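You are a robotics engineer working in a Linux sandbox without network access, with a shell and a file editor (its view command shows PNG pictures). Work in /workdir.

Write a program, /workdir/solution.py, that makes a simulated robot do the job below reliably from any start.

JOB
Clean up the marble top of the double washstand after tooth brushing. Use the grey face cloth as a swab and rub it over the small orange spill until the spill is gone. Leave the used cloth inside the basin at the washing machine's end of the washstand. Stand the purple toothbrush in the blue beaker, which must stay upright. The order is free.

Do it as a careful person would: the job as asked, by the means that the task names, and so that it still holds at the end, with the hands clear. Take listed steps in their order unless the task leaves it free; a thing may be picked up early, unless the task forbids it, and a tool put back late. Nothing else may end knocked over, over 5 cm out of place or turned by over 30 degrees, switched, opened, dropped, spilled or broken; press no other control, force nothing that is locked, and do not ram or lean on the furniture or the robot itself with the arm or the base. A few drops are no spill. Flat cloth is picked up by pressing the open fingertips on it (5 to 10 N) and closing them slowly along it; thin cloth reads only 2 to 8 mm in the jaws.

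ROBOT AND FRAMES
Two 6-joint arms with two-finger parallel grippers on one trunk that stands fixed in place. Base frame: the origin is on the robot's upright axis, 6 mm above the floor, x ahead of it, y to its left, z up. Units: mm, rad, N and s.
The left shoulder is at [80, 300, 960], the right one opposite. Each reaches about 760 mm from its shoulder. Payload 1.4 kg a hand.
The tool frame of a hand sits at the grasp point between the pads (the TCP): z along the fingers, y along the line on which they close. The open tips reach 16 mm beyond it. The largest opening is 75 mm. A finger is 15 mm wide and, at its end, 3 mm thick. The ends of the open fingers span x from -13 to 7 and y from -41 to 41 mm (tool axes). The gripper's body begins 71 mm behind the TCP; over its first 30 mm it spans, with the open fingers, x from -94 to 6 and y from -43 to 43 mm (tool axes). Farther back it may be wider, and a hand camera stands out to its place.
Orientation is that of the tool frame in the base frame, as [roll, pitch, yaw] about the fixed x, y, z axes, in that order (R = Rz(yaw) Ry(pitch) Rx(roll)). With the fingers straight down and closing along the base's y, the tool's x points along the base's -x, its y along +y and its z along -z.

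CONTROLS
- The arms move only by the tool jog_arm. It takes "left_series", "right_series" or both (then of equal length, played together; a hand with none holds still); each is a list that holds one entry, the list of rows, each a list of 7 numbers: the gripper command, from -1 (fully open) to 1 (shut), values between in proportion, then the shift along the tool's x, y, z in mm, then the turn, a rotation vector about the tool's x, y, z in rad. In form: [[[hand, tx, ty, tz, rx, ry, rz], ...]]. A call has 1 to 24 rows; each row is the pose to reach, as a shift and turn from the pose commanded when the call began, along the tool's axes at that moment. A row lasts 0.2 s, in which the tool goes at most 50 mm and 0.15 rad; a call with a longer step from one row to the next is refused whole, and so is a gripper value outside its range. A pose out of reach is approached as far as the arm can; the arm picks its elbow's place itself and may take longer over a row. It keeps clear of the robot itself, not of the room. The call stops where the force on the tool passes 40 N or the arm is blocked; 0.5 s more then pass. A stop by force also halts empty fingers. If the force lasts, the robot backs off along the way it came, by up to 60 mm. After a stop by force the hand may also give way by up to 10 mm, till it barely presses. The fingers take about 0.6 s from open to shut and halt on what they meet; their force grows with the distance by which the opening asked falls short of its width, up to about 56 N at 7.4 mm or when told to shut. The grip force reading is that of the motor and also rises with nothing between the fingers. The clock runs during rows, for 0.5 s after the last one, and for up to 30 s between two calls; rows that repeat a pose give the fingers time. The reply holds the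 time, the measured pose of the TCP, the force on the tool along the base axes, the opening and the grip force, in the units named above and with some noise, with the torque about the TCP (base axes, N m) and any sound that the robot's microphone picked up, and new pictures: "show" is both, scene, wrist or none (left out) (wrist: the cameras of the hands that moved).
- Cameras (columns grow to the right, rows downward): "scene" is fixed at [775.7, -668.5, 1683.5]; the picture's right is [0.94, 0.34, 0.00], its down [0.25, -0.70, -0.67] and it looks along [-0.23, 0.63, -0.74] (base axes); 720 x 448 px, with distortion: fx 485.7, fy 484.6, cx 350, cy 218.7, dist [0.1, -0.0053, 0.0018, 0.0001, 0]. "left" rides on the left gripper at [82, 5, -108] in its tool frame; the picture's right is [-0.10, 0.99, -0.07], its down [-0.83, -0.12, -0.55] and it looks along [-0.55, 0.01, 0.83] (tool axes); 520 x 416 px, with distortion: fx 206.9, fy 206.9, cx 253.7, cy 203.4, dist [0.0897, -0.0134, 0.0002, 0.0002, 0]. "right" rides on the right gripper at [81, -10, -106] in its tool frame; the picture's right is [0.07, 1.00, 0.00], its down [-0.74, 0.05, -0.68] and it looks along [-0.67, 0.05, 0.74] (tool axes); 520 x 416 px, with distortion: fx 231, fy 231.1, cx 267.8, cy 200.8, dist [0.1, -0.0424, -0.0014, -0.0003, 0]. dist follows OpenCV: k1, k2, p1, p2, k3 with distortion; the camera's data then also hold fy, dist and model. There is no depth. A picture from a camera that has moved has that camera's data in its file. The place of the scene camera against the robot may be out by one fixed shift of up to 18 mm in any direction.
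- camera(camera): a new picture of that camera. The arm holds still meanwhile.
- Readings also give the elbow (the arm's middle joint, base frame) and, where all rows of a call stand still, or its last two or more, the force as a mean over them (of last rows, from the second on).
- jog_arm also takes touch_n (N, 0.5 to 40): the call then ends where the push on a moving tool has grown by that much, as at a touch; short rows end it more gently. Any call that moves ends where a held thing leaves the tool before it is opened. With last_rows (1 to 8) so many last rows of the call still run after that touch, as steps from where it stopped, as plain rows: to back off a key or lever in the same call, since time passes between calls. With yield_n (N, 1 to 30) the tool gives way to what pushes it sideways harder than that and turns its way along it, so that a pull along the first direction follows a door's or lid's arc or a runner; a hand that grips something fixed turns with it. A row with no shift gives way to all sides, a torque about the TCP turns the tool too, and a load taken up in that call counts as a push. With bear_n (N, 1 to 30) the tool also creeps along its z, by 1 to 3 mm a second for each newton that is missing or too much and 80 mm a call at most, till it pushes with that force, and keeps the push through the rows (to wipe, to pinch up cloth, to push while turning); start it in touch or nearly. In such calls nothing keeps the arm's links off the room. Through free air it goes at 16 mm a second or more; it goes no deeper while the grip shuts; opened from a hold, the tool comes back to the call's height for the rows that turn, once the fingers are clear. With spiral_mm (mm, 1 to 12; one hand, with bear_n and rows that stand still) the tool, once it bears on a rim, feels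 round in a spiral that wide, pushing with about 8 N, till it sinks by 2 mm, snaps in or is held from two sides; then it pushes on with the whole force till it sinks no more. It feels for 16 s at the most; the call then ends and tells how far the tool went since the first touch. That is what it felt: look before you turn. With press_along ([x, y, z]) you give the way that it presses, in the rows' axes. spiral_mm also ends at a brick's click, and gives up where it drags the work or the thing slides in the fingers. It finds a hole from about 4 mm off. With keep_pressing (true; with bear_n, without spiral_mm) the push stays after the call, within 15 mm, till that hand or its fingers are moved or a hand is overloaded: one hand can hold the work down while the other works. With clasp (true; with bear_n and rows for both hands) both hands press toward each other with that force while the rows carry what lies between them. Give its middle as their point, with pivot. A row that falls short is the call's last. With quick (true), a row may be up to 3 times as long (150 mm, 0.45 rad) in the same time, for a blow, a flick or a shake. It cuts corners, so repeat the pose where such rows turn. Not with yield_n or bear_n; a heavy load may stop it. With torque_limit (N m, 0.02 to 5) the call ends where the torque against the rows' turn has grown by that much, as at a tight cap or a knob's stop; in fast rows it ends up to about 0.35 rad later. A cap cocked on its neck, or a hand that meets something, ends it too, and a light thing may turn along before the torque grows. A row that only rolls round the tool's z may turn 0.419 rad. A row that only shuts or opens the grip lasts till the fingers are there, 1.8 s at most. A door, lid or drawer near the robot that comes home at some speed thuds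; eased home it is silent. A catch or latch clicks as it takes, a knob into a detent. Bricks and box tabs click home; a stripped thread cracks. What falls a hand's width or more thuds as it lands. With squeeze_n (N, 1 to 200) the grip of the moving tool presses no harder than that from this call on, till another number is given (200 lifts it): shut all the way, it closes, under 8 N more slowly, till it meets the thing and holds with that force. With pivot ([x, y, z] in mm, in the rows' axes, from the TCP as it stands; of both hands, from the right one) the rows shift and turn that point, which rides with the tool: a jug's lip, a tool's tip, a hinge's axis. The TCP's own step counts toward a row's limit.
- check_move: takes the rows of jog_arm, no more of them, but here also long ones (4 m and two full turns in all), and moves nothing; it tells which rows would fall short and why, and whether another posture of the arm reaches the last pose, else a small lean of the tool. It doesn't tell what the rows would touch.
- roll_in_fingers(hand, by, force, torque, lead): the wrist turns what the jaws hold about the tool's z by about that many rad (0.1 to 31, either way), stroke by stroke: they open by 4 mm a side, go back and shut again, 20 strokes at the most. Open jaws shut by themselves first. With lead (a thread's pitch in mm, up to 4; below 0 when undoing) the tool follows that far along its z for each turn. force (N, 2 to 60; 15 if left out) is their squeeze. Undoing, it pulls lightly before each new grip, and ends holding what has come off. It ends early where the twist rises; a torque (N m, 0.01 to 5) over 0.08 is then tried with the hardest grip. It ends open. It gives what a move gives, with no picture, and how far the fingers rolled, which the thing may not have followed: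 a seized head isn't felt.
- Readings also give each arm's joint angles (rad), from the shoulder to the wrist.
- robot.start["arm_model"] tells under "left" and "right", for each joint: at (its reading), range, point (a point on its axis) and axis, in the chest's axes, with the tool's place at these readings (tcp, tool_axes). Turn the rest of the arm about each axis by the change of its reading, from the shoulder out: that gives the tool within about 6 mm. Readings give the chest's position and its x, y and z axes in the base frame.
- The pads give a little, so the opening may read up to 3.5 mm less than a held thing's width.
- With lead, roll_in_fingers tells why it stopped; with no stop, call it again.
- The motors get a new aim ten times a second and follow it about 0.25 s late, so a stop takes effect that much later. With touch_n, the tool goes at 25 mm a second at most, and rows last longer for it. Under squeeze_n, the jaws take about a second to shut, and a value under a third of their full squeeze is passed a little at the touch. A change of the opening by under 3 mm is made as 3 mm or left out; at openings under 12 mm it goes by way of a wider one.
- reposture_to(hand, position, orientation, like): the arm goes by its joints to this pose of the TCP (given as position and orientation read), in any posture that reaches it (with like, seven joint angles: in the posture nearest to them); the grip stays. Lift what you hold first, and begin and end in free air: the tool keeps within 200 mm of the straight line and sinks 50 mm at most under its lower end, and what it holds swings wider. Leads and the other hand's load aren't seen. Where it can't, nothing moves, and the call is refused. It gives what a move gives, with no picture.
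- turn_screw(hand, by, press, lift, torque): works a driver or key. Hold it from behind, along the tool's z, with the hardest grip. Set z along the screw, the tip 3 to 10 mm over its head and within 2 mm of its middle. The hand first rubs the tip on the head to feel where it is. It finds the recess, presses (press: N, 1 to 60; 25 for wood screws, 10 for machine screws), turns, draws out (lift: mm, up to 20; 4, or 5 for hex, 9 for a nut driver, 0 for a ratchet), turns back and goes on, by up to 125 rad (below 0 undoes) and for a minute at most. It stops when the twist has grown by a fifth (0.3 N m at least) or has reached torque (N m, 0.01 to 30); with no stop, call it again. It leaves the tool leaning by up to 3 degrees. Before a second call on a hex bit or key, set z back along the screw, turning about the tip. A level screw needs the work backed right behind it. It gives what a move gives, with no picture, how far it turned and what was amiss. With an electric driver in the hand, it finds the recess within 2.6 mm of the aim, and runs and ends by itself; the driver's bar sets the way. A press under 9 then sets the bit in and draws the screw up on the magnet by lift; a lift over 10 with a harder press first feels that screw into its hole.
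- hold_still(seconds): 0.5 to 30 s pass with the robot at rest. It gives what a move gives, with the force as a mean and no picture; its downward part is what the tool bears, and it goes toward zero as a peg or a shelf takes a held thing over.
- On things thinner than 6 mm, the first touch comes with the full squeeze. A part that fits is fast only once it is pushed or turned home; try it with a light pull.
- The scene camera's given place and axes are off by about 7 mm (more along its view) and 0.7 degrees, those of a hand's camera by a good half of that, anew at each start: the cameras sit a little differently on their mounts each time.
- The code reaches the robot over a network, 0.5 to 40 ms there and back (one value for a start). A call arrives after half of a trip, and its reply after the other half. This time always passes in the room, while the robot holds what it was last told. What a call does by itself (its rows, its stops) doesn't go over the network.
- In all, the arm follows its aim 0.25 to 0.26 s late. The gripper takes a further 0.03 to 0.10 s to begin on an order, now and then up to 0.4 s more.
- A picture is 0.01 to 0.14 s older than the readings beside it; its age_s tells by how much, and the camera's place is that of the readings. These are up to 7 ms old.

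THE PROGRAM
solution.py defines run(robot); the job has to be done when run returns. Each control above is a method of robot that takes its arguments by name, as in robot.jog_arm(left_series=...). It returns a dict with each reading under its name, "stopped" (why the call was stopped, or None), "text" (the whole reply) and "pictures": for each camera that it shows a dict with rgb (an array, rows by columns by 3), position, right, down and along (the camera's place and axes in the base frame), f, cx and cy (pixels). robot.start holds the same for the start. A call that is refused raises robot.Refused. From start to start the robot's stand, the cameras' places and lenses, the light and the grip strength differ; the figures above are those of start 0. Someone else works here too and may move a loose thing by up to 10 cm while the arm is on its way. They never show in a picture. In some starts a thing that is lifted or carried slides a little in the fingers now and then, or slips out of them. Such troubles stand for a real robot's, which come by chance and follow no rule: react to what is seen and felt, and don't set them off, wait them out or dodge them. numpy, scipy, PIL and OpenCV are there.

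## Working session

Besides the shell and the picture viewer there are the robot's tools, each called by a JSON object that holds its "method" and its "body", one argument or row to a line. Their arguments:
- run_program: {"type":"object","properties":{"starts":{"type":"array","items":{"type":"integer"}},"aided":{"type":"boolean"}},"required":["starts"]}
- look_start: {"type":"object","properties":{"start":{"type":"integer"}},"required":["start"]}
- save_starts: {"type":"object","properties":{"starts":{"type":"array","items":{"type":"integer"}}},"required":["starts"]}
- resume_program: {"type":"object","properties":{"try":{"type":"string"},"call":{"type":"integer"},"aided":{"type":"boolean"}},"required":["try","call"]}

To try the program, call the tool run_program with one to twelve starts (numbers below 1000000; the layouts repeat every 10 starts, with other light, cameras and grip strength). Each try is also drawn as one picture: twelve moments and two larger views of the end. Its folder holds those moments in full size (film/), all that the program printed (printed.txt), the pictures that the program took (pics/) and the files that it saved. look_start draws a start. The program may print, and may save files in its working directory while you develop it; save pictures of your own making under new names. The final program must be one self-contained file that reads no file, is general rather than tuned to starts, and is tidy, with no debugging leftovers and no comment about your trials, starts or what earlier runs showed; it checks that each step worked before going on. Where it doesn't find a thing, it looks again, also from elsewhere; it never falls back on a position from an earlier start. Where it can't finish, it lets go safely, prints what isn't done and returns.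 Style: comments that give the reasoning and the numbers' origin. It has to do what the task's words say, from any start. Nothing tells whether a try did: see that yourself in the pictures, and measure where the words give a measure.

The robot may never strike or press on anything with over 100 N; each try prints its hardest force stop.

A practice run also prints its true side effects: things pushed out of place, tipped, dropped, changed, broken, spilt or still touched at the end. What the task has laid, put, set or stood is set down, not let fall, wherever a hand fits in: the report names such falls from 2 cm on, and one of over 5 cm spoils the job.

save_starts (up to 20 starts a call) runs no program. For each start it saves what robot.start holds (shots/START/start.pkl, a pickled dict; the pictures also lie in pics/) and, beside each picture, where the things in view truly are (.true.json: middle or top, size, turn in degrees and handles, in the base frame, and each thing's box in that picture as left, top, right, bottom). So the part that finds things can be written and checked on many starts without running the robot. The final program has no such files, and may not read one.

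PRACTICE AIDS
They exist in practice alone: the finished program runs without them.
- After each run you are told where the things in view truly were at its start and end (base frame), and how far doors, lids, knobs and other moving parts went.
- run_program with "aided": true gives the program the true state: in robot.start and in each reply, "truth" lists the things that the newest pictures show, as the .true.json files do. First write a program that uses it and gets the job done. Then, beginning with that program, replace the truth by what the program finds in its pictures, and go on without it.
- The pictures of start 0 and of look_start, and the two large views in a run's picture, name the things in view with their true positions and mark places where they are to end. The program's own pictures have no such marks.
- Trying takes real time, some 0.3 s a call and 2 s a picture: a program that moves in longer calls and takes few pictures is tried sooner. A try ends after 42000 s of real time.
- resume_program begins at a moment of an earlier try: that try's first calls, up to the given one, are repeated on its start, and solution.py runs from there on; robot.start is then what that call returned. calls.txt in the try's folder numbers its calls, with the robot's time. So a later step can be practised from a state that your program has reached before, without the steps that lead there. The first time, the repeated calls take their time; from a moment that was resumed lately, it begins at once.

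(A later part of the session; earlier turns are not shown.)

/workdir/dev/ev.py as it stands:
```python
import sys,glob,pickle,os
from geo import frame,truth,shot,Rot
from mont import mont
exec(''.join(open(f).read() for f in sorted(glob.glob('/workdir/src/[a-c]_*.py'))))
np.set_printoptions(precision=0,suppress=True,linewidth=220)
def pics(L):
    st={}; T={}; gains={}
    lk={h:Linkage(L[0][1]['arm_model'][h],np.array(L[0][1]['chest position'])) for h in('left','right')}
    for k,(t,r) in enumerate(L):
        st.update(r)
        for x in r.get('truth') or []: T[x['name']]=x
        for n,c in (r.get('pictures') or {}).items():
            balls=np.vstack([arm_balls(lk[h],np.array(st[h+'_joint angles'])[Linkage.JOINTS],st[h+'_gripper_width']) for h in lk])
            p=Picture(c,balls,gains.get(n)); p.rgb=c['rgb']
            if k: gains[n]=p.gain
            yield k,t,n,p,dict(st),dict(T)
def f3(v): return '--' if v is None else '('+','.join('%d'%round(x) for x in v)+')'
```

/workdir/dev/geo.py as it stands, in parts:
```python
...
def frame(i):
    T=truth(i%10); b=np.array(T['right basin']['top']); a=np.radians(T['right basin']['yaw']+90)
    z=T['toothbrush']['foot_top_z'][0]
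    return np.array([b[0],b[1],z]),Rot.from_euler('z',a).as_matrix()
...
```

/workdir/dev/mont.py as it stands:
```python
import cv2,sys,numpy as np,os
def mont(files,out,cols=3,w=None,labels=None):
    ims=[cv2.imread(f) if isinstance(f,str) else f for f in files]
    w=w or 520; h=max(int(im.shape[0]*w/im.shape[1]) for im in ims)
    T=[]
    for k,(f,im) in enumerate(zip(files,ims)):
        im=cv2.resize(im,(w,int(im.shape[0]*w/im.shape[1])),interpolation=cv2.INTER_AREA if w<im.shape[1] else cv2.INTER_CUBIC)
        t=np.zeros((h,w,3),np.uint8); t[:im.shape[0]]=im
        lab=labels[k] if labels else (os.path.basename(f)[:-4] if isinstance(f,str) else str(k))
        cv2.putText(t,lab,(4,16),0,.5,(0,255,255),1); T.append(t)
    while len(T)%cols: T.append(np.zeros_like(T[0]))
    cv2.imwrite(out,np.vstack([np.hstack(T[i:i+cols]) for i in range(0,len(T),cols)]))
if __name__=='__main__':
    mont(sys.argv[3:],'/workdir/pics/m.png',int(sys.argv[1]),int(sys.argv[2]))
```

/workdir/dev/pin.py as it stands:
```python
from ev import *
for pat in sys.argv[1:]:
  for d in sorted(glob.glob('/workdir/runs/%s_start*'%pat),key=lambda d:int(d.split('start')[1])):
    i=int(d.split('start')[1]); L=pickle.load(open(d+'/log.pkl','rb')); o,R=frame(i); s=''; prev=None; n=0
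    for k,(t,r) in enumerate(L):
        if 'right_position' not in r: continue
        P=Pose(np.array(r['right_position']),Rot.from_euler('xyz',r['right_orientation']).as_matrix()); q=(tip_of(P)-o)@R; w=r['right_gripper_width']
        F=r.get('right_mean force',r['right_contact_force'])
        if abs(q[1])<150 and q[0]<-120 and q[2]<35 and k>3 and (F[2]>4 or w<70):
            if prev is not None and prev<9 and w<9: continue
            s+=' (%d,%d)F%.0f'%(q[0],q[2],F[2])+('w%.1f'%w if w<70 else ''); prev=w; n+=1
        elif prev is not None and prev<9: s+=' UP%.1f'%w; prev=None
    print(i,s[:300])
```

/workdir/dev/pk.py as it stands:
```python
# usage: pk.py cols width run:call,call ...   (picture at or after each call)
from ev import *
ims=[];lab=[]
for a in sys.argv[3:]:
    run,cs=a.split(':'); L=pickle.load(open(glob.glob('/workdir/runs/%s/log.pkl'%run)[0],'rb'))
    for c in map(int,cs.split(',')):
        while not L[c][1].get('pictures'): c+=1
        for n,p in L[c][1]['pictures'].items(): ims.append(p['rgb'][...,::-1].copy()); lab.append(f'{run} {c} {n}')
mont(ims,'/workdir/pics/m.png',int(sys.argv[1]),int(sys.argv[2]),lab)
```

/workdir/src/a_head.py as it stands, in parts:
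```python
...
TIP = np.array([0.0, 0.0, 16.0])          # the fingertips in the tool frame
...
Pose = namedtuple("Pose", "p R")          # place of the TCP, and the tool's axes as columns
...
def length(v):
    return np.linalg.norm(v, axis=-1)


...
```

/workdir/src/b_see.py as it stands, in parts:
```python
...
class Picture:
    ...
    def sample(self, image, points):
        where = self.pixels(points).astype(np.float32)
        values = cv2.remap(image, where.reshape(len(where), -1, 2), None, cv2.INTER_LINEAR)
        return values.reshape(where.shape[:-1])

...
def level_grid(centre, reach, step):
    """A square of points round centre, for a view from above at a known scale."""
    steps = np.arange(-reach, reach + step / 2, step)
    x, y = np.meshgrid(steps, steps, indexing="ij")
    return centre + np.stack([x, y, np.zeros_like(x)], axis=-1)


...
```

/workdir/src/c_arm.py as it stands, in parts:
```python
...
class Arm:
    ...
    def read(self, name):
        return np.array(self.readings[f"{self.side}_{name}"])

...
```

View /workdir/runs/012_start36/film.png

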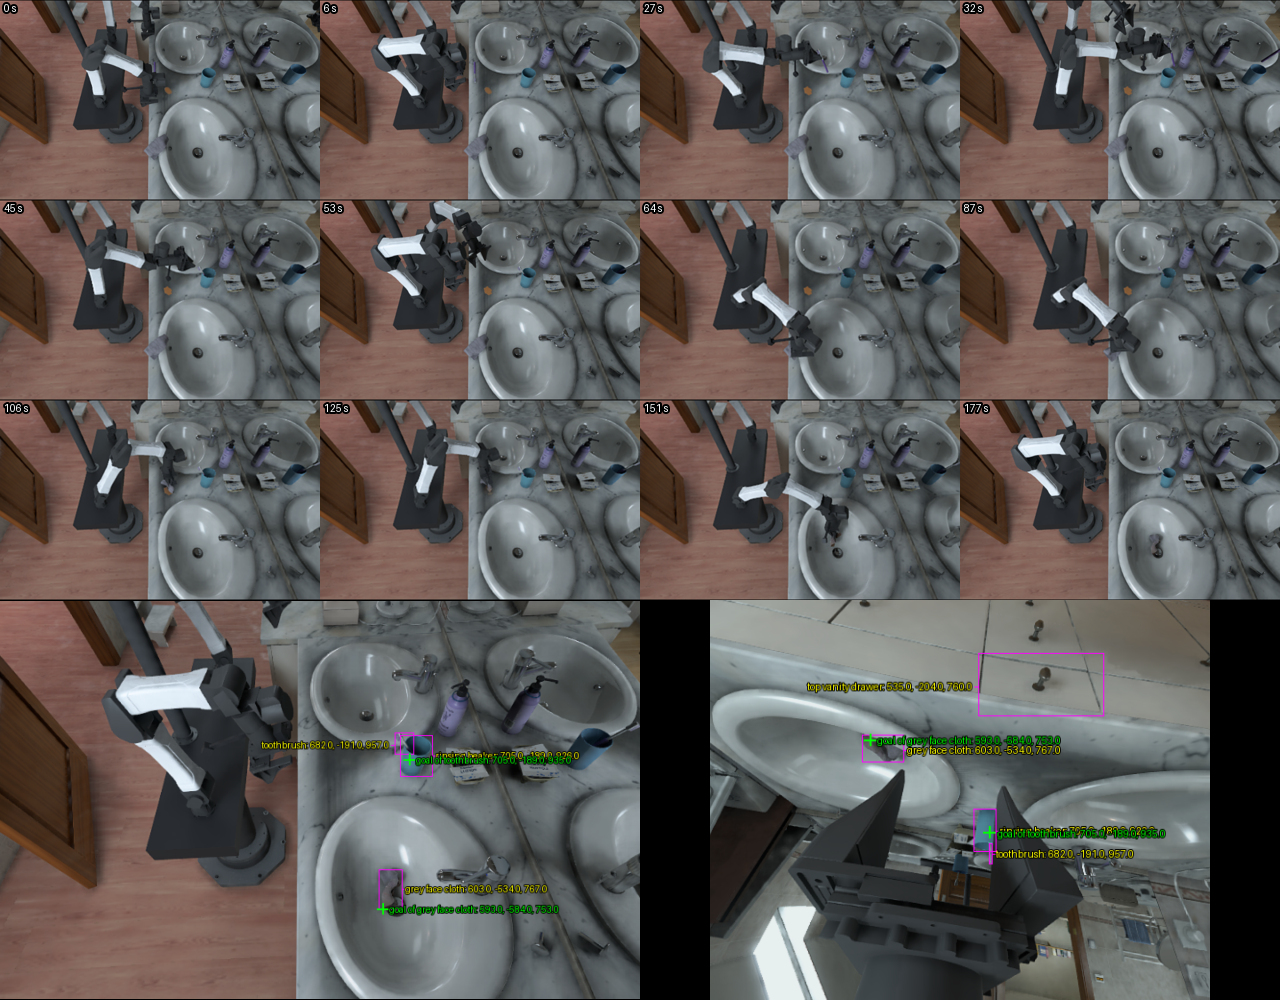

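```bash
cd /workdir/dev; for s in 23 33; do grep -n -B8 -A12 'left the tool' ../runs/011_start$s/out.txt | cut -c1-170; done; cat > t10.py <<'E'
from ev import *
for run in ('011_start23','011_start33','010_start23','010_start21','010_start27'):
    L=pickle.load(open('/workdir/runs/%s/log.pkl'%run,'rb'))
    for k,(t,r) in enumerate(L):
        if r.get('stopped'):
            for j in (k-2,k-1,k):
                q=L[j][1]; print(run,j,q['time'],[(s,q[s+'_position'],q[s+'_orientation'],q[s+'_gripper_width']) for s in('left','right') if q.get(s+'_gripper_width',99)<20])
            print(r['stopped'], [x for x in r['text'].split('\n') if 'sound' in x or 'thud' in x])
E
python3 t10.py
```

```text
42-[30] sink r -> 0.2 7.3 e(0,3,16) lean 0.25 F(3,0,7) w37.8
43-[31] find_brush pic31r 874.0 -> B(436,63,880)(8,-100,0)
44-[31 t33.8] >> BrushWork.plan
45-[31] plan B(436,63,880)(8,-100,0) r -> r P(445,-63,889)
46-[32] grip r 0 -> -- e(-8,2,15) lean 0.25 F(-2,-1,6) w5.0
47-[33] move r P(445,-63,924) -> -- e(-2,-1,-8) lean 0.25 F(-1,-1,-2) w5.0
48-[33] pick_up  -> --
49-[33 t36.6] >> BrushWork.line_up
50:Trouble: stopped in row 5 (right hand): the held thing left the tool; the commanded pose is now the measured one.
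51-[35 t39.2] >> BrushWork.stands
52-[36] move r P(463,-89,1055) -> -- e(-1,0,3) lean 0.29 F(-7,-4,-5) w0.0
53-[37] move r P(551,-164,1097) -> -- e(1,1,-6) lean 0.75 F(6,3,4) w74.8
54-[39] find_beaker pic38r 874.0 -> (720,-124,966)
55-[39] find_beaker pic39s 874.0 -> --
56-[39] holds_brush pic38r (720,-124,966) -> False
57-[39] stands  -> False
58-[39 t43.9] >> BrushWork.stand
59-[39 t43.9] >> BrushWork.pick_up
60-[39 t43.9] >> BrushWork.locate
61-[40] move r P(280,-330,1080) -> -- e(4,1,0) lean 0.35 F(3,1,3) w74.8
62-[41] find_beaker pic41s 874.0 -> (713,-119,1018)
28-[20] sink r -> 0.4 8.2 e(2,-1,18) lean 0.25 F(4,-1,8) w38.1
29-[21] find_brush pic21r 874.0 -> B(420,116,880)(8,-100,0)
30-[21 t23.2] >> BrushWork.plan
31-[21] plan B(420,116,880)(8,-100,0) r -> r P(430,-9,889)
32-[22] grip r 0 -> -- e(-3,0,17) lean 0.25 F(-1,-2,5) w5.1
33-[23] move r P(430,-9,924) -> -- e(-3,-2,-9) lean 0.25 F(-1,0,-3) w5.0
34-[23] pick_up  -> --
35-[23 t26.3] >> BrushWork.line_up
36:Trouble: stopped in row 5 (right hand): the held thing left the tool; the commanded pose is now the measured one.
37-[25 t28.8] >> BrushWork.stands
38-[26] move r P(445,-49,1055) -> -- e(-1,-1,1) lean 0.33 F(-4,-3,-3) w0.0
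39-[27] move r P(540,-170,1105) -> -- e(-2,0,-1) lean 0.70 F(-8,-1,-6) w75.0
40-[29] find_beaker pic28r 874.0 -> (715,-128,972)
41-[29] find_beaker pic29s 874.0 -> (695,-127,1000)
42-[29] holds_brush pic28r (715,-128,972) -> False
43-[29] holds_brush pic29s (695,-127,1000) -> False
44-[29] stands  -> False
45-[29 t33.4] >> BrushWork.stand
46-[29 t33.4] >> BrushWork.pick_up
47-[29 t33.4] >> BrushWork.locate
48-[30] move r P(280,-330,1080) -> -- e(3,0,1) lean 0.35 F(2,2,2) w75.0
011_start23 32 35.2 [('right', [437.1, -63.2, 889.2], [-3.119, -0.283, 1.649], 5.0)]
011_start23 33 36.6 [('right', [443.4, -63.8, 916.5], [-3.121, -0.256, 1.646], 5.0)]
011_start23 34 38.5 [('right', [462.7, -88.4, 966.2], [2.862, 0.061, 1.932], 0.0)]
stopped in row 5 (right hand): the held thing left the tool; the commanded pose is now the measured one []
011_start33 22 25.0 [('right', [426.2, -8.0, 889.4], [-3.136, -0.278, 1.656], 5.1)]
011_start33 23 26.3 [('right', [427.3, -10.7, 915.8], [-3.116, -0.253, 1.649], 5.0)]
011_start33 24 28.1 [('right', [445.1, -48.6, 967.2], [2.864, 0.067, 1.943], 0.0)]
stopped in row 5 (right hand): the held thing left the tool; the commanded pose is now the measured one []Traceback (most recent call last):
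  File "/workdir/dev/t10.py", line 7, in <module>
    q=L[j][1]; print(run,j,q['time'],[(s,q[s+'_position'],q[s+'_orientation'],q[s+'_gripper_width']) for s in('left','right') if q.get(s+'_gripper_width',99)<20])
                           ~^^^^^^^^
KeyError: 'time'
```

{"method": "run_program", "body": {
  "starts": [21,40,42,44,45,47,48,49]
}}

```text
start 21: the program ran to its end; ended at 156 s after 107 calls; force stops 0; side effects: none; picture: runs/013_start21/film.png
truly, at the start (base frame, mm): grey face cloth middle [377.0, -242.0, 876.0], its own corners [[332.0, -180.0, 838.0], [335.0, -310.0, 837.0], [447.0, -299.0, 885.0], [436.0, -170.0, 886.0]], 75% lying open; right basin top [589.0, -229.0, 753.0], turned -86.0 degrees; toothbrush middle [339.0, 228.0, 882.0], turned -79.0 degrees; rinsing beaker middle [671.0, 153.0, 926.0], turned -80.0 degrees; right basin stopper middle [609.0, -228.0, 765.0], slid to 15.0 (shut 0.0, open 15.0); left basin stopper middle [551.0, 540.0, 765.0], slid to 15.0 (shut 0.0, open 15.0)
truly, at the end (base frame, mm): grey face cloth middle [562.0, -213.0, 767.0], its own corners [[528.0, -253.0, 761.0], [622.0, -242.0, 768.0], [558.0, -135.0, 764.0], [548.0, -151.0, 760.0]], 43% lying open; right basin top [589.0, -229.0, 753.0], turned -86.0 degrees; toothbrush middle [647.0, 153.0, 957.0], turned 180.0 degrees; rinsing beaker middle [671.0, 153.0, 926.0], turned -80.0 degrees; top vanity drawer middle [501.0, 145.0, 759.0], slid to 0.0 (shut 0.0, open 336.0)
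truly, parts that move: right basin stopper slides from 0 (shut) to 15 (open) mm: 15 at the start, 15 to 15 on the way, 15 at the end; left basin stopper slides from 0 (shut) to 15 (open) mm: 15 at the start, 15 to 15 on the way, 15 at the end; top vanity drawer slides from 0 (shut) to 336 (open) mm: 0 at the start, 0 to 0 on the way, 0 at the end; right basin tap lever turns from 0 (shut) to 28 (open) degrees: -0 at the start, -0 to -0 on the way, -0 at the end; second vanity drawer slides from 0 (shut) to 336 (open) mm: 0 at the start, 0 to 0 on the way, 0 at the end; lavender soap pump slides from 0 (shut) to 12 (open) mm: -0 at the start, -0 to -0 on the way, -0 at the end; right basin tap head turns from -60 (shut) to 60 (open) degrees: 22 at the start, 22 to 22 on the way, 22 at the end; left basin tap head turns from -60 (shut) to 60 (open) degrees: 58 at the start, 58 to 58 on the way, 58 at the end
Trouble: the basin's drain is not to be seen.

start 40: the program ran to its end; ended at 201 s after 123 calls; force stops 0; side effects: none; picture: runs/013_start40/film.png
truly, at the start (base frame, mm): grey face cloth middle [441.0, -315.0, 862.0], its own corners [[398.0, -251.0, 824.0], [398.0, -382.0, 823.0], [509.0, -373.0, 871.0], [502.0, -244.0, 871.0]], 75% lying open; right basin top [654.0, -308.0, 738.0], turned -87.0 degrees; toothbrush middle [410.0, 174.0, 867.0], turned -89.0 degrees; rinsing beaker middle [739.0, 83.0, 912.0], turned -72.0 degrees; right basin stopper middle [674.0, -307.0, 751.0], slid to 15.0 (shut 0.0, open 15.0); top vanity drawer middle [576.0, 68.0, 745.0], slid to 0.0 (shut 0.0, open 336.0); left basin stopper middle [637.0, 462.0, 751.0], slid to 15.0 (shut 0.0, open 15.0); right basin tap lever middle [806.0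, -322.0, 1000.0], turned to -0.0 degrees (shut 0.0, open 28.0)
truly, at the end (base frame, mm): grey face cloth middle [638.0, -239.0, 755.0], its own corners [[601.0, -303.0, 744.0], [657.0, -276.0, 736.0], [616.0, -160.0, 774.0], [607.0, -193.0, 767.0]], 34% lying open; right basin top [654.0, -308.0, 738.0], turned -87.0 degrees; toothbrush middle [716.0, 90.0, 943.0], turned 165.0 degrees; rinsing beaker middle [739.0, 83.0, 912.0], turned -72.0 degrees
truly, parts that move: right basin stopper slides from 0 (shut) to 15 (open) mm: 15 at the start, 15 to 15 on the way, 15 at the end; top vanity drawer slides from 0 (shut) to 336 (open) mm: 0 at the start, 0 to 0 on the way, 0 at the end; left basin stopper slides from 0 (shut) to 15 (open) mm: 15 at the start, 15 to 15 on the way, 15 at the end; right basin tap lever turns from 0 (shut) to 28 (open) degrees: -0 at the start, -0 to -0 on the way, -0 at the end; second vanity drawer slides from 0 (shut) to 336 (open) mm: 0 at the start, 0 to 0 on the way, 0 at the end; left basin tap lever turns from 0 (shut) to 28 (open) degrees: -0 at the start, -0 to -0 on the way, -0 at the end; lavender soap pump slides from 0 (shut) to 12 (open) mm: -0 at the start, -0 to -0 on the way, -0 at the end; left basin tap head turns from -60 (shut) to 60 (open) degrees: 58 at the start, 58 to 58 on the way, 58 at the end

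start 42: the program ran to its end; ended at 207 s after 128 calls; force stops 0; side effects: none; picture: runs/013_start42/film.png
truly, at the start (base frame, mm): grey face cloth middle [429.0, -365.0, 863.0], its own corners [[391.0, -299.0, 825.0], [381.0, -429.0, 824.0], [493.0, -429.0, 872.0], [496.0, -300.0, 872.0]], 75% lying open; right basin top [642.0, -375.0, 739.0], turned -92.0 degrees; toothbrush middle [436.0, 103.0, 868.0], turned -87.0 degrees; rinsing beaker middle [754.0, -19.0, 913.0], turned -93.0 degrees; right basin stopper middle [662.0, -375.0, 752.0], slid to 15.0 (shut 0.0, open 15.0); left basin stopper middle [683.0, 394.0, 752.0], slid to 15.0 (shut 0.0, open 15.0); top vanity drawer middle [592.0, 6.0, 746.0], slid to 0.0 (shut 0.0, open 336.0); right basin tap lever middle [793.0, -400.0, 1001.0], turned to -0.0 degrees (shut 0.0, open 28.0)
truly, at the end (base frame, mm): grey face cloth middle [639.0, -323.0, 753.0], its own corners [[622.0, -395.0, 738.0], [661.0, -401.0, 752.0], [696.0, -264.0, 755.0], [593.0, -279.0, 754.0]], 53% lying open; right basin top [642.0, -375.0, 739.0], turned -92.0 degrees; toothbrush middle [739.0, -5.0, 945.0], turned 156.0 degrees; rinsing beaker middle [759.0, -19.0, 913.0], turned -96.0 degrees
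truly, parts that move: right basin stopper slides from 0 (shut) to 15 (open) mm: 15 at the start, 15 to 15 on the way, 15 at the end; left basin stopper slides from 0 (shut) to 15 (open) mm: 15 at the start, 15 to 15 on the way, 15 at the end; top vanity drawer slides from 0 (shut) to 336 (open) mm: 0 at the start, 0 to 0 on the way, 0 at the end; right basin tap lever turns from 0 (shut) to 28 (open) degrees: -0 at the start, -0 to -0 on the way, -0 at the end; left basin tap lever turns from 0 (shut) to 28 (open) degrees: -0 at the start, -0 to -0 on the way, -0 at the end; second vanity drawer slides from 0 (shut) to 336 (open) mm: 0 at the start, 0 to 0 on the way, 0 at the end; lavender soap pump slides from 0 (shut) to 12 (open) mm: -0 at the start, -0 to -0 on the way, -0 at the end; left basin tap head turns from -60 (shut) to 60 (open) degrees: 58 at the start, 58 to 58 on the way, 58 at the end

start 44: the program ran to its end; ended at 146 s after 103 calls; force stops 0; side effects: none; picture: runs/013_start44/film.png
truly, at the start (base frame, mm): grey face cloth middle [378.0, -247.0, 873.0], its own corners [[335.0, -184.0, 834.0], [333.0, -314.0, 834.0], [445.0, -307.0, 881.0], [439.0, -178.0, 882.0]], 75% lying open; right basin top [590.0, -243.0, 749.0], turned -88.0 degrees; toothbrush middle [352.0, 238.0, 878.0], turned -90.0 degrees; rinsing beaker middle [678.0, 157.0, 923.0], turned -99.0 degrees; top vanity drawer middle [515.0, 134.0, 756.0], slid to 0.0 (shut 0.0, open 336.0); right basin stopper middle [610.0, -242.0, 761.0], slid to 15.0 (shut 0.0, open 15.0); second vanity drawer middle [506.0, 134.0, 572.0], slid to 0.0 (shut 0.0, open 336.0)
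truly, at the end (base frame, mm): grey face cloth middle [577.0, -211.0, 768.0], its own corners [[569.0, -233.0, 748.0], [651.0, -243.0, 752.0], [557.0, -136.0, 762.0], [553.0, -152.0, 759.0]], 45% lying open; right basin top [590.0, -243.0, 749.0], turned -88.0 degrees; toothbrush middle [655.0, 163.0, 953.0], turned 170.0 degrees; rinsing beaker middle [678.0, 157.0, 923.0], turned -99.0 degrees; top vanity drawer middle [515.0, 134.0, 756.0], slid to 0.0 (shut 0.0, open 336.0)
truly, parts that move: top vanity drawer slides from 0 (shut) to 336 (open) mm: 0 at the start, 0 to 0 on the way, 0 at the end; right basin stopper slides from 0 (shut) to 15 (open) mm: 15 at the start, 15 to 15 on the way, 15 at the end; second vanity drawer slides from 0 (shut) to 336 (open) mm: 0 at the start, 0 to 0 on the way, 0 at the end; right basin tap lever turns from 0 (shut) to 28 (open) degrees: -0 at the start, -0 to -0 on the way, -0 at the end; left basin tap lever turns from 0 (shut) to 28 (open) degrees: -0 at the start, -0 to -0 on the way, -0 at the end; left basin stopper slides from 0 (shut) to 15 (open) mm: 15 at the start, 15 to 15 on the way, 15 at the end; lavender soap pump slides from 0 (shut) to 12 (open) mm: -0 at the start, -0 to -0 on the way, -0 at the end; right basin tap head turns from -60 (shut) to 60 (open) degrees: 22 at the start, 22 to 22 on the way, 22 at the end

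start 45: the program ran to its end; ended at 158 s after 108 calls; force stops 0; side effects: none; picture: runs/013_start45/film.png
truly, at the start (base frame, mm): grey face cloth middle [451.0, -275.0, 861.0], its own corners [[410.0, -211.0, 822.0], [405.0, -341.0, 822.0], [517.0, -337.0, 869.0], [515.0, -208.0, 870.0]], 75% lying open; right basin top [663.0, -277.0, 737.0], turned -89.0 degrees; toothbrush middle [441.0, 191.0, 866.0], turned -94.0 degrees; rinsing beaker middle [777.0, 84.0, 911.0], turned -101.0 degrees; top vanity drawer middle [600.0, 102.0, 744.0], slid to 0.0 (shut 0.0, open 336.0); right basin stopper middle [683.0, -277.0, 749.0], slid to 15.0 (shut 0.0, open 15.0); left basin stopper middle [677.0, 493.0, 749.0], slid to 15.0 (shut 0.0, open 15.0); second vanity drawer middle [590.0, 102.0, 561.0], slid to 0.0 (shut 0.0, open 336.0); right basin tap lever middle [815.0, -297.0, 999.0], turned to -0.0 degrees (shut 0.0, open 28.0)
truly, at the end (base frame, mm): grey face cloth middle [656.0, -232.0, 753.0], its own corners [[611.0, -273.0, 740.0], [721.0, -283.0, 747.0], [668.0, -159.0, 750.0], [632.0, -172.0, 749.0]], 52% lying open; right basin top [663.0, -277.0, 737.0], turned -89.0 degrees; toothbrush middle [754.0, 90.0, 941.0], turned 168.0 degrees; rinsing beaker middle [777.0, 84.0, 911.0], turned -102.0 degrees
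truly, parts that move: top vanity drawer slides from 0 (shut) to 336 (open) mm: 0 at the start, 0 to 0 on the way, 0 at the end; right basin stopper slides from 0 (shut) to 15 (open) mm: 15 at the start, 15 to 15 on the way, 15 at the end; left basin stopper slides from 0 (shut) to 15 (open) mm: 15 at the start, 15 to 15 on the way, 15 at the end; second vanity drawer slides from 0 (shut) to 336 (open) mm: 0 at the start, 0 to 0 on the way, 0 at the end; right basin tap lever turns from 0 (shut) to 28 (open) degrees: -0 at the start, -0 to -0 on the way, -0 at the end; lavender soap pump slides from 0 (shut) to 12 (open) mm: -0 at the start, -0 to -0 on the way, -0 at the end; left basin tap lever turns from 0 (shut) to 28 (open) degrees: -0 at the start, -0 to -0 on the way, -0 at the end; left basin tap head turns from -60 (shut) to 60 (open) degrees: 58 at the start, 58 to 58 on the way, 58 at the end

start 47: the program ran to its end; ended at 162 s after 115 calls; force stops 0; side effects: none; picture: runs/013_start47/film.png
truly, at the start (base frame, mm): grey face cloth middle [450.0, -222.0, 860.0], its own corners [[417.0, -153.0, 822.0], [397.0, -282.0, 821.0], [508.0, -291.0, 869.0], [521.0, -162.0, 870.0]], 75% lying open; right basin top [661.0, -248.0, 737.0], turned -96.0 degrees; toothbrush middle [514.0, 272.0, 866.0], turned -81.0 degrees; rinsing beaker middle [795.0, 117.0, 910.0], turned -93.0 degrees; right basin stopper middle [681.0, -251.0, 749.0], slid to 15.0 (shut 0.0, open 15.0); top vanity drawer middle [641.0, 135.0, 743.0], slid to 0.0 (shut 0.0, open 336.0); right basin tap lever middle [810.0, -285.0, 998.0], turned to -0.0 degrees (shut 0.0, open 28.0); second vanity drawer middle [632.0, 136.0, 560.0], slid to 0.0 (shut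 0.0, open 336.0)
truly, at the end (base frame, mm): grey face cloth middle [624.0, -201.0, 756.0], its own corners [[634.0, -246.0, 736.0], [663.0, -262.0, 731.0], [636.0, -117.0, 757.0], [568.0, -183.0, 765.0]], 43% lying open; right basin top [661.0, -248.0, 737.0], turned -96.0 degrees; toothbrush middle [772.0, 123.0, 941.0], turned 162.0 degrees; rinsing beaker middle [795.0, 117.0, 910.0], turned -93.0 degrees
truly, parts that move: right basin stopper slides from 0 (shut) to 15 (open) mm: 15 at the start, 15 to 15 on the way, 15 at the end; top vanity drawer slides from 0 (shut) to 336 (open) mm: 0 at the start, 0 to 0 on the way, 0 at the end; right basin tap lever turns from 0 (shut) to 28 (open) degrees: -0 at the start, -0 to -0 on the way, -0 at the end; second vanity drawer slides from 0 (shut) to 336 (open) mm: 0 at the start, 0 to 0 on the way, 0 at the end; left basin tap lever turns from 0 (shut) to 28 (open) degrees: -0 at the start, -0 to -0 on the way, -0 at the end; left basin stopper slides from 0 (shut) to 15 (open) mm: 15 at the start, 15 to 15 on the way, 15 at the end; lavender soap pump slides from 0 (shut) to 12 (open) mm: -0 at the start, -0 to -0 on the way, -0 at the end; left basin tap head turns from -60 (shut) to 60 (open) degrees: 58 at the start, 58 to 58 on the way, 58 at the end

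start 48: the program ran to its end; ended at 167 s after 121 calls; force stops 0; side effects: none; picture: runs/013_start48/film.png
truly, at the start (base frame, mm): grey face cloth middle [452.0, -266.0, 860.0], its own corners [[405.0, -206.0, 822.0], [412.0, -336.0, 821.0], [523.0, -321.0, 869.0], [508.0, -192.0, 869.0]], 75% lying open; right basin top [663.0, -246.0, 736.0], turned -84.0 degrees; toothbrush middle [385.0, 223.0, 865.0], turned -84.0 degrees; rinsing beaker middle [712.0, 156.0, 910.0], turned -76.0 degrees; top vanity drawer middle [562.0, 124.0, 743.0], slid to 0.0 (shut 0.0, open 336.0); right basin stopper middle [683.0, -244.0, 749.0], slid to 15.0 (shut 0.0, open 15.0); left basin stopper middle [598.0, 521.0, 749.0], slid to 15.0 (shut 0.0, open 15.0); second vanity drawer middle [552.0, 123.0, 560.0], slid to 0.0 (shut 0.0, open 336.0); left basin tap lever middle [760.0, 463.0, 998.0], turned to -0.0 degrees (shut 0.0, open 28.0); right basin tap lever middle [816.0, -251.0, 998.0], turned to -0.0 degrees (shut 0.0, open 28.0)
truly, at the end (base frame, mm): grey face cloth middle [652.0, -204.0, 749.0], its own corners [[626.0, -273.0, 738.0], [689.0, -236.0, 731.0], [642.0, -121.0, 753.0], [615.0, -166.0, 746.0]], 47% lying open; right basin top [663.0, -246.0, 736.0], turned -84.0 degrees; toothbrush middle [689.0, 163.0, 940.0], turned 169.0 degrees; rinsing beaker middle [712.0, 156.0, 910.0], turned -76.0 degrees
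truly, parts that move: top vanity drawer slides from 0 (shut) to 336 (open) mm: 0 at the start, 0 to 0 on the way, 0 at the end; right basin stopper slides from 0 (shut) to 15 (open) mm: 15 at the start, 15 to 15 on the way, 15 at the end; left basin stopper slides from 0 (shut) to 15 (open) mm: 15 at the start, 15 to 15 on the way, 15 at the end; second vanity drawer slides from 0 (shut) to 336 (open) mm: 0 at the start, 0 to 0 on the way, 0 at the end; left basin tap lever turns from 0 (shut) to 28 (open) degrees: -0 at the start, -0 to -0 on the way, -0 at the end; right basin tap lever turns from 0 (shut) to 28 (open) degrees: -0 at the start, -0 to -0 on the way, -0 at the end; left basin tap head turns from -60 (shut) to 60 (open) degrees: 58 at the start, 58 to 58 on the way, 58 at the end; right basin tap head turns from -60 (shut) to 60 (open) degrees: 22 at the start, 22 to 22 on the way, 22 at the end

start 49: the program ran to its end; ended at 164 s after 111 calls; force stops 0; side effects: none; picture: runs/013_start49/film.png
truly, at the start (base frame, mm): grey face cloth middle [434.0, -236.0, 879.0], its own corners [[509.0, -222.0, 890.0], [415.0, -310.0, 873.0], [427.0, -293.0, 873.0], [458.0, -167.0, 876.0]], 49% lying open; right basin top [657.0, -296.0, 748.0], turned -88.0 degrees; toothbrush middle [422.0, 206.0, 877.0], turned -90.0 degrees; rinsing beaker middle [773.0, 83.0, 922.0], turned -73.0 degrees; top vanity drawer middle [585.0, 82.0, 755.0], slid to 0.0 (shut 0.0, open 336.0); right basin stopper middle [677.0, -295.0, 760.0], slid to 15.0 (shut 0.0, open 15.0); talc jar lid middle [552.0, -333.0, 506.0], turned -88.0 degrees
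truly, at the end (base frame, mm): grey face cloth middle [637.0, -263.0, 759.0], its own corners [[644.0, -187.0, 759.0], [658.0, -277.0, 750.0], [662.0, -265.0, 757.0], [636.0, -247.0, 749.0]], 26% lying open; right basin top [657.0, -296.0, 748.0], turned -88.0 degrees; toothbrush middle [750.0, 90.0, 952.0], turned 164.0 degrees; rinsing beaker middle [773.0, 83.0, 922.0], turned -73.0 degrees
truly, parts that move: top vanity drawer slides from 0 (shut) to 336 (open) mm: 0 at the start, 0 to 0 on the way, 0 at the end; right basin stopper slides from 0 (shut) to 15 (open) mm: 15 at the start, 15 to 15 on the way, 15 at the end; left basin tap lever turns from 0 (shut) to 28 (open) degrees: -0 at the start, -0 to -0 on the way, -0 at the end; left basin stopper slides from 0 (shut) to 15 (open) mm: 15 at the start, 15 to 15 on the way, 15 at the end; second vanity drawer slides from 0 (shut) to 336 (open) mm: 0 at the start, 0 to 0 on the way, 0 at the end; lavender soap pump slides from 0 (shut) to 12 (open) mm: -0 at the start, -0 to -0 on the way, -0 at the end; right basin tap lever turns from 0 (shut) to 28 (open) degrees: -0 at the start, -0 to -0 on the way, -0 at the end; right basin tap head turns from -60 (shut) to 60 (open) degrees: 22 at the start, 22 to 22 on the way, 22 at the end
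```

```bash
cd /workdir/dev; cp -r ../src ../src_v013; python3 rep.py 013; python3 pin.py 013; python3 neck.py 013 >/dev/null; python3 rep.py 013 > /dev/null; grep -B6 -A8 "drain is not" ../runs/013_start21/out.txt | cut -c1-150
```

```text
21 arm [('l', '5.0')] looks 4 top ['869.5', '872.4'] lineup ['sr'] ['-24', '-24'] pinch [('12', '5.9')] stains ['()'] bed ['1.1 6.0'] ["Trouble: the basin's drain is not to be seen."]
40 arm [('l', '5.0')] looks 4 top ['860.2', '860.0'] lineup ['sr'] ['-37', '-37'] pinch [('11', '1.9')] stains ['n4(-24,-10,0', '()'] bed ['1.1 5.5'] []
42 arm [('l', '4.8')] looks 4 top ['865.2', '862.3'] lineup ['r'] ['5', '5'] pinch [('13', '2.2')] stains ['n109(-18,-8,', '(-13,-1,0)'] bed ['0.9 5.5'] []
44 arm [('l', '5.2')] looks 4 top ['867.4', '869.8'] lineup ['sr'] ['-25', '-25'] pinch [('9', '2.2')] stains ['()'] bed ['0.6 5.3'] []
45 arm [('l', '5.0')] looks 4 top ['852.2', '859.9'] lineup ['sr'] ['-26', '-26'] pinch [('10', '2.5')] stains ['()'] bed ['0.9 6.6'] []
47 arm [('l', '4.8')] looks 4 top ['853.3', '857.6'] lineup ['sr'] ['-13', '-13'] pinch [('10', '2.2')] stains ['()'] bed ['1.8 6.5'] []
48 arm [('l', '4.8')] looks 7 top ['859.2', '860.5'] lineup ['sr'] ['-25', '-25'] pinch [('9', '2.4')] stains ['()'] bed ['1.7 4.6'] []
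49 arm [('l', '4.9')] looks 4 top ['867.9', '870.4'] lineup ['sr'] ['-24', '-24'] pinch [('11', '7.2')] stains ['()'] bed ['1.2 5.9'] []
21  (-226,0)F7 (-226,0)F12 (-227,0)F11w50.5 (-227,0)F11w25.1 (-227,0)F11w5.9 UP5.6
40  (-225,2)F6 (-225,1)F10 (-225,0)F8w48.8 (-225,0)F12w48.8 (-225,0)F11w24.9 (-225,0)F11w1.9 UP1.9
42  (-231,1)F5 (-231,0)F9 (-231,0)F8w50.2 (-231,0)F12w49.9 (-231,0)F12w23.4 (-231,0)F12w2.2 UP2.2
44  (-222,0)F6 (-222,0)F10 (-224,0)F9w50.3 (-225,0)F9w23.7 (-226,-1)F9w2.2 UP2.2
45  (-222,1)F6 (-221,0)F9 (-223,0)F6w48.4 (-223,0)F11w48.4 (-224,-1)F10w23.8 (-224,0)F10w2.5 UP2.5
47  (-244,1)F7 (-244,1)F11 (-244,0)F10w50.4 (-244,0)F9w24.0 (-244,1)F9w2.2 UP2.2
48  (-227,0)F7 (-228,0)F11 (-228,0)F10w48.0 (-228,0)F10w23.2 (-228,0)F10w2.4 UP2.4
49  (-226,2)F5 (-226,2)F10 (-226,1)F8w49.8 (-226,1)F12w49.8 (-226,1)F12w23.6 (-226,1)F11w7.2 UP4.2
[42 t46.1] >> ClothWork.pick_up
[42 t46.1] >> ClothWork.locate_drain
[43] find_drain pic43s 872.4 -> (838,-1,751)
[44] move l P(280,330,1080) -> -- e(4,1,1) lean 0.35 F(3,-1,4) w74.9
[45] move r P(562,-107,1031) -> -- e(-1,-2,4) lean 0.65 F(-12,-5,-6) w74.9
[46] find_drain pic46r 872.4 -> --
Trouble: the basin's drain is not to be seen.
[46 t51.3] >> ClothWork.wiped
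[46] wiped  -> False
[46 t51.3] >> ClothWork.wipe
[46 t51.3] >> ClothWork.pick_up
[46 t51.3] >> ClothWork.locate_drain
[47] find_drain pic47s 872.4 -> (595,-271,751)
[48] move r P(492,-277,1021) -> -- e(0,2,1) lean 0.25 F(-10,0,-6) w74.9
[49] find_drain pic49r 872.4 -> (616,-235,751)
```

View /workdir/pics/m.png

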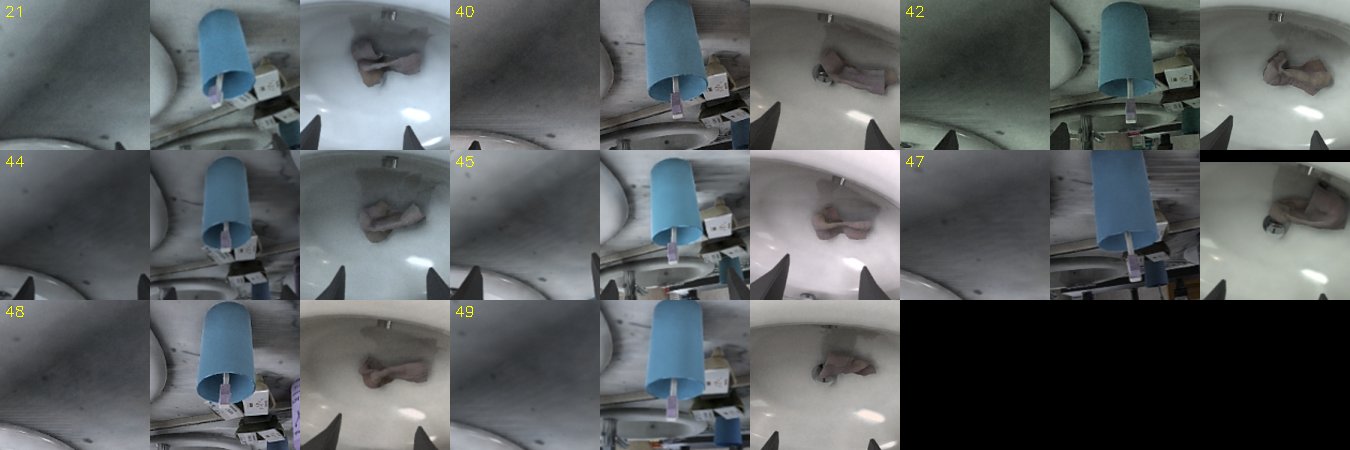

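```bash
cd /workdir/dev; cat > stain.py <<'E'
from ev import *
import re
ims=[];lab=[]
for pat in sys.argv[1:]:
  for d in sorted(glob.glob('/workdir/runs/%s_start*'%pat),key=lambda d:int(d.split('start')[1])):
    i=int(d.split('start')[1]); txt=open(d+'/out.txt').read(); L=pickle.load(open(d+'/log.pkl','rb'))
    x=re.findall(r'find_stains \S+ (\(.*?\))',txt)
    if not x: continue
    m=np.array(eval(x[-1]),float); s=''
    for k,t,n,p,st,T in pics(L):
        if n=='left' and t in('wiped','locate_spill'):
            g=level_grid(m,70,1); o=p.sample(p.orange,g); o=o-np.median(o[length(g-m)>45]); b=cv2.GaussianBlur(o,(0,0),3)
            im=np.clip(128+b*1500,0,255).astype(np.uint8); ims.append(cv2.cvtColor(im,cv2.COLOR_GRAY2BGR)); lab.append(f'{i} {t[:3]}')
            ins=length(g-m)<45
            s+=' | max %.3f blur %.3f sd %.3f r %.0f'%(o[ins].max(),b[ins].max(),o[~ins].std(),length(g-m)[o>0.15].max() if (o>0.15).any() else 0)
    print(i,s)
mont(ims,'/workdir/pics/m.png',10,125,lab)
E
python3 stain.py 013
```

```text
21  | max 0.817 blur 0.800 sd 0.011 r 33 | max 0.036 blur 0.023 sd 0.012 r 0
40  | max 0.645 blur 0.628 sd 0.016 r 33 | max 0.062 blur 0.039 sd 0.015 r 0 | max 0.048 blur 0.026 sd 0.014 r 0
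42  | max 0.863 blur 0.828 sd 0.016 r 37 | max 0.340 blur 0.300 sd 0.016 r 26 | max 0.060 blur 0.033 sd 0.016 r 0
44  | max 0.652 blur 0.643 sd 0.010 r 38 | max 0.021 blur 0.010 sd 0.010 r 0
45  | max 0.940 blur 0.930 sd 0.010 r 40 | max 0.034 blur 0.022 sd 0.011 r 0
47  | max 0.992 blur 0.982 sd 0.010 r 37 | max 0.025 blur 0.012 sd 0.011 r 0
48  | max 0.630 blur 0.617 sd 0.015 r 31 | max 0.021 blur 0.009 sd 0.014 r 0
49  | max 0.690 blur 0.681 sd 0.010 r 38 | max 0.035 blur 0.023 sd 0.009 r 0
```

View /workdir/pics/m.png

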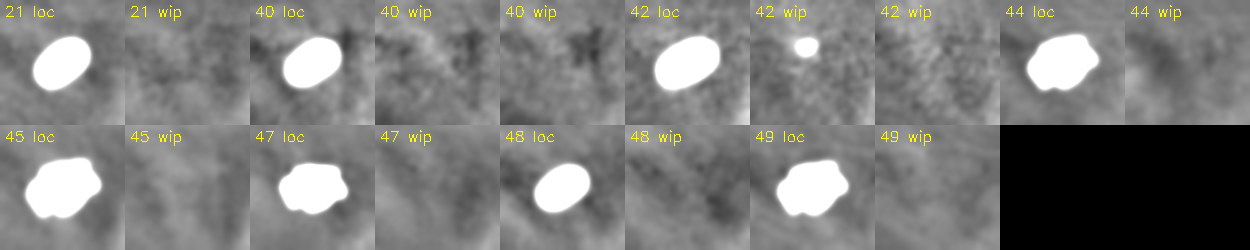

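```bash
cd /workdir/dev; cat > t10.py <<'E'
from ev import *
for run in ('011_start23','011_start33','010_start23','010_start33','007_start3','012_start36','011_start26'):
    L=pickle.load(open('/workdir/runs/%s/log.pkl'%run,'rb')); i=int(run.split('start')[1]); o,R=frame(i); n=0
    print(run)
    for k,(t,r) in enumerate(L):
        for s in('left','right'):
            if r.get(s+'_gripper_width',99)<13 and not r.get('pictures') and n<4:
                n+=1; P=Pose(np.array(r[s+'_position']),Rot.from_euler('xyz',r[s+'_orientation']).as_matrix())
                ax=np.array([-np.cos(.26),0,-np.sin(.26)]); b=P.p+P.R@(TIP-[0,0,6]-122*ax); h=b+P.R@ax*185
                print('  ',k,r['time'],s,'tcp',(P.p-o)@R,'butt',(b-o)@R,'head',(h-o)@R,r[s+'_gripper_width'],(r.get('stopped') or '')[:40])
E
python3 t10.py; grep find_brush ../runs/011_start23/out.txt ../runs/011_start33/out.txt ../runs/010_start23/out.txt| cut -c9-120
```

```text
011_start23
   20 23.8 right tcp [-187.  427.   16.] butt [-207.  550.    8.] head [-178.  367.    5.] 10.7 
   32 35.2 right tcp [-193.  420.   15.] butt [-212.  544.    8.] head [-184.  361.    4.] 5.0 
   33 36.6 right tcp [-186.  420.   42.] butt [-205.  543.   32.] head [-178.  360.   33.] 5.0 
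   34 38.5 right tcp [-165.  397.   92.] butt [-203.  507.   45.] head [-142.  341.  102.] 0.0 stopped in row 5 (right hand): the held 
011_start33
   22 25.0 right tcp [-207.  475.   15.] butt [-227.  598.    8.] head [-198.  415.    5.] 5.1 
   23 26.3 right tcp [-206.  472.   42.] butt [-226.  595.   31.] head [-197.  412.   33.] 5.0 
   24 28.1 right tcp [-186.  436.   93.] butt [-225.  544.   46.] head [-161.  380.  103.] 0.0 stopped in row 5 (right hand): the held 
   25 28.8 right tcp [-186.  435.   93.] butt [-224.  544.   46.] head [-161.  380.  103.] 0.0 
010_start23
   30 32.3 right tcp [-213.  401.   15.] butt [-233.  524.   21.] head [-204.  343.   -2.] 7.8 
   31 33.4 right tcp [-211.  399.   46.] butt [-231.  522.   49.] head [-202.  340.   30.] 7.6 
   32 36.0 right tcp [-211.  399.   46.] butt [-231.  522.   49.] head [-202.  340.   30.] 7.6 
   35 38.0 right tcp [-189.  380.   95.] butt [-233.  491.   59.] head [-163.  325.   99.] 0.0 stopped in row 5 (right hand): the held 
010_start33
   28 37.1 right tcp [-135.  399.   17.] butt [-162.  520.   22.] head [-122.  341.    0.] 8.2 
   29 38.2 right tcp [-128.  399.   49.] butt [-155.  521.   51.] head [-116.  342.   34.] 8.2 
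   30 41.2 right tcp [-129.  400.   50.] butt [-155.  522.   52.] head [-116.  342.   34.] 8.2 
   33 45.8 right tcp [-117.  314.  280.] butt [-93. 323. 158.] head [-115.  314.  341.] 8.5 
007_start3
   22 22.1 right tcp [-202.  472.   16.] butt [-222.  596.   21.] head [-193.  414.   -1.] 5.3 
   23 23.0 right tcp [-206.  469.   40.] butt [-225.  592.   41.] head [-197.  410.   24.] 5.3 
   25 25.7 right tcp [-206.  469.   40.] butt [-225.  592.   42.] head [-197.  411.   25.] 5.3 
   26 29.6 right tcp [-46. 336. 196.] butt [-102.  317.   87.] head [ -7. 350. 242.] 5.3 
012_start36
   18 21.1 right tcp [-216.  479.   17.] butt [-214.  604.    9.] head [-217.  419.    6.] 5.1 
   19 22.4 right tcp [-214.  479.   46.] butt [-213.  604.   35.] head [-216.  419.   36.] 5.1 
   20 27.0 right tcp [-77. 359. 264.] butt [-40. 365. 145.] head [-81. 358. 325.] 5.1 
   21 29.9 right tcp [-77. 359. 264.] butt [-40. 365. 145.] head [-81. 358. 325.] 5.1 
011_start26
   18 21.4 right tcp [-214.  476.   17.] butt [-211.  601.    9.] head [-216.  416.    7.] 5.0 
   19 22.7 right tcp [-213.  476.   47.] butt [-211.  601.   37.] head [-214.  416.   38.] 5.0 
   20 27.3 right tcp [-96. 354. 261.] butt [-59. 361. 142.] head [-100.  354.  322.] 5.0 
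   21 30.2 right tcp [-96. 354. 261.] butt [-59. 361. 142.] head [-100.  353.  322.] 5.0 
011_start23/out.txt:[6] find_brush pic6s 865.0 -> B(443,139,871)(9,-100,0)
011_start23/out.txt:[8] find_brush pic8l 882.3 -> B(420,114,888)(13,-99,0)
011_start23/out.txt:[11] find_brush pic11r 882.3 -> B(433,67,888)(9,-100,0)
011_start23/out.txt:[19] find_brush pic19r 873.7 -> B(435,63,880)(9,-100,0)
011_start23/out.txt:[24] find_brush pic24r 873.7 -> B(435,62,880)(8,-100,0)
011_start23/out.txt:[31] find_brush pic31r 874.0 -> B(436,63,880)(8,-100,0)
011_start23/out.txt:[42] find_brush pic42s 874.0 -> B(430,38,880)(6,-100,0)
011_start23/out.txt:[44] find_brush pic44r 861.8 -> B(410,23,868)(7,-100,0)
011_start23/out.txt:[46] find_brush pic46r 861.8 -> B(414,22,868)(6,-100,0)
011_start23/out.txt:[51] find_brush pic51r 873.8 -> B(413,27,880)(7,-100,0)
011_start33/out.txt:[6] find_brush pic6s 865.0 -> B(409,135,871)(7,-100,0)
011_start33/out.txt:[8] find_brush pic8l 887.7 -> B(420,118,894)(14,-99,0)
011_start33/out.txt:[12] find_brush pic12r 887.7 -> B(418,118,894)(8,-100,0)
011_start33/out.txt:[21] find_brush pic21r 874.0 -> B(420,116,880)(8,-100,0)
011_start33/out.txt:[32] find_brush pic32s 874.0 -> --
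011_start33/out.txt:[34] find_brush pic34r 874.0 -> B(399,71,880)(14,-99,0)
011_start33/out.txt:[36] find_brush pic36r 869.4 -> B(412,72,875)(17,-99,0)
011_start33/out.txt:[38] find_brush pic38r 869.4 -> B(414,72,875)(15,-99,0)
011_start33/out.txt:[44] find_brush pic44r 874.4 -> B(413,73,880)(15,-99,0)
010_start23/out.txt:[6] find_brush pic6s 865.0 -> B(443,139,871)(10,-100,0)
010_start23/out.txt:[8] find_brush pic8l 881.7 -> B(419,114,888)(13,-99,0)
010_start23/out.txt:[11] find_brush pic11r 881.7 -> B(410,69,888)(11,-99,0)
010_start23/out.txt:[19] find_brush pic19r 874.2 -> B(408,54,880)(9,-100,0)
010_start23/out.txt:[22] find_brush pic22r 874.2 -> B(408,50,880)(9,-100,0)
010_start23/out.txt:[29] find_brush pic29r 874.3 -> B(408,53,880)(9,-100,0)
010_start23/out.txt:[44] find_brush pic44s 874.3 -> B(435,34,880)(15,-99,0)
010_start23/out.txt:[46] find_brush pic46r 860.9 -> B(416,19,867)(16,-99,0)
010_start23/out.txt:[48] find_brush pic48r 860.9 -> B(419,22,867)(15,-99,0)
010_start23/out.txt:[53] find_brush pic53r 875.1 -> B(417,24,881)(16,-99,0)
```

```bash
cd /workdir/dev; awk '/BrushWork.line_up/,/ClothWork.wipe/' ../runs/013_start42/out.txt | grep -v '>>' | cut -c1-150; python3 neck.py 013; python3 pk.py 3 440 013_start42:23,24,26,27,29,34
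```

```text
[19] move l P(575,75,1135) -> -- e(-1,2,-2) lean 1.87 F(-2,1,0) w4.8
[20] move r P(490,-123,1164) -> -- e(-4,-3,0) lean 0.85 F(-7,-4,-8) w74.9
[22] find_beaker pic21r 862.3 -> (752,-22,970)
[22] find_beaker pic22s 862.3 -> (777,-4,972)
[23] move l P(728,3,1133) -> -- e(-1,4,2) lean 1.87 F(-13,6,-3) w4.8
[25] find_beaker pic24s 862.3 -> (777,-3,972)
[25] find_beaker pic25r 862.3 -> (753,-22,969)
[25] gauge scene right -> (18,7,37) s(777,-3,972) r(753,-22,969) heldB(122,0,4)(-100,0,5)
[26] move l P(710,1,1122) -> -- e(6,0,-22) lean 1.87 F(10,-4,-1) w4.8
[28] find_beaker pic27s 862.3 -> --
[28] find_beaker pic28r 862.3 -> (753,-22,969)
[28] gauge scene right -> (-8,0,5) r(753,-22,969) heldB(122,0,4)(-100,0,5)
[28] line_up  -> r(753,-22,969)
[29] move l P(728,-1,986) -> -- e(-2,0,24) lean 1.87 F(-12,6,4) w4.8
[30] find_beaker pic30r 862.3 -> (765,-21,963)
[31] move l P(726,-2,1014) -> -- e(1,-1,-2) lean 1.87 F(10,-4,-2) w4.8
[32] grip l 34 -> -- e(1,-1,-3) lean 1.87 F(10,-5,-4) w33.9
[33] move l P(717,2,1046) -> -- e(2,-1,-6) lean 1.87 F(6,-2,-2) w33.9
[34] move l P(656,30,1055) -> -- e(3,-2,-8) lean 1.87 F(8,-4,-2) w33.9
[34] lower r(753,-22,969) -> --
[34] stand  -> --
[35] move r P(280,-330,1080) -> -- e(4,-3,1) lean 0.35 F(4,1,4) w74.9
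[36] move l P(583,64,1079) -> -- e(-1,1,1) lean 0.90 F(-12,5,-8) w74.9
[38] find_beaker pic37l 862.3 -> (760,-28,995)
[38] find_beaker pic38s 862.3 -> (768,-12,987)
[38] holds_brush pic37l (760,-28,995) -> True
[38] stands  -> True
21 l along 126->126 dz 0.0 tilt 0.24 sway 0.03 w 5.0 grip 57.8 Fz 5.98 dev []
40 l along 122->122 dz 0.7 tilt 0.15 sway 0.03 w 5.0 grip 55.9 Fz 7.31 dev []
42 l along 122->124 dz -0.8 tilt -0.05 sway 0.02 w 4.8 grip 56.0 Fz 4.98 dev []
44 l along 125->124 dz 0.8 tilt 0.25 sway 0.01 w 5.2 grip 50.6 Fz 6.33 dev []
45 l along 125->126 dz -0.2 tilt 0.26 sway 0.03 w 5.0 grip 58.0 Fz 5.03 dev []
47 l along 126->125 dz -0.6 tilt 0.05 sway -0.00 w 4.8 grip 52.7 Fz 5.72 dev []
48 l along 124->123 dz 0.1 tilt 0.25 sway -0.01 w 4.8 grip 59.2 Fz 5.75 dev []
49 l along 124->123 dz 0.7 tilt 0.24 sway 0.01 w 4.9 grip 57.8 Fz 4.62 dev []
```

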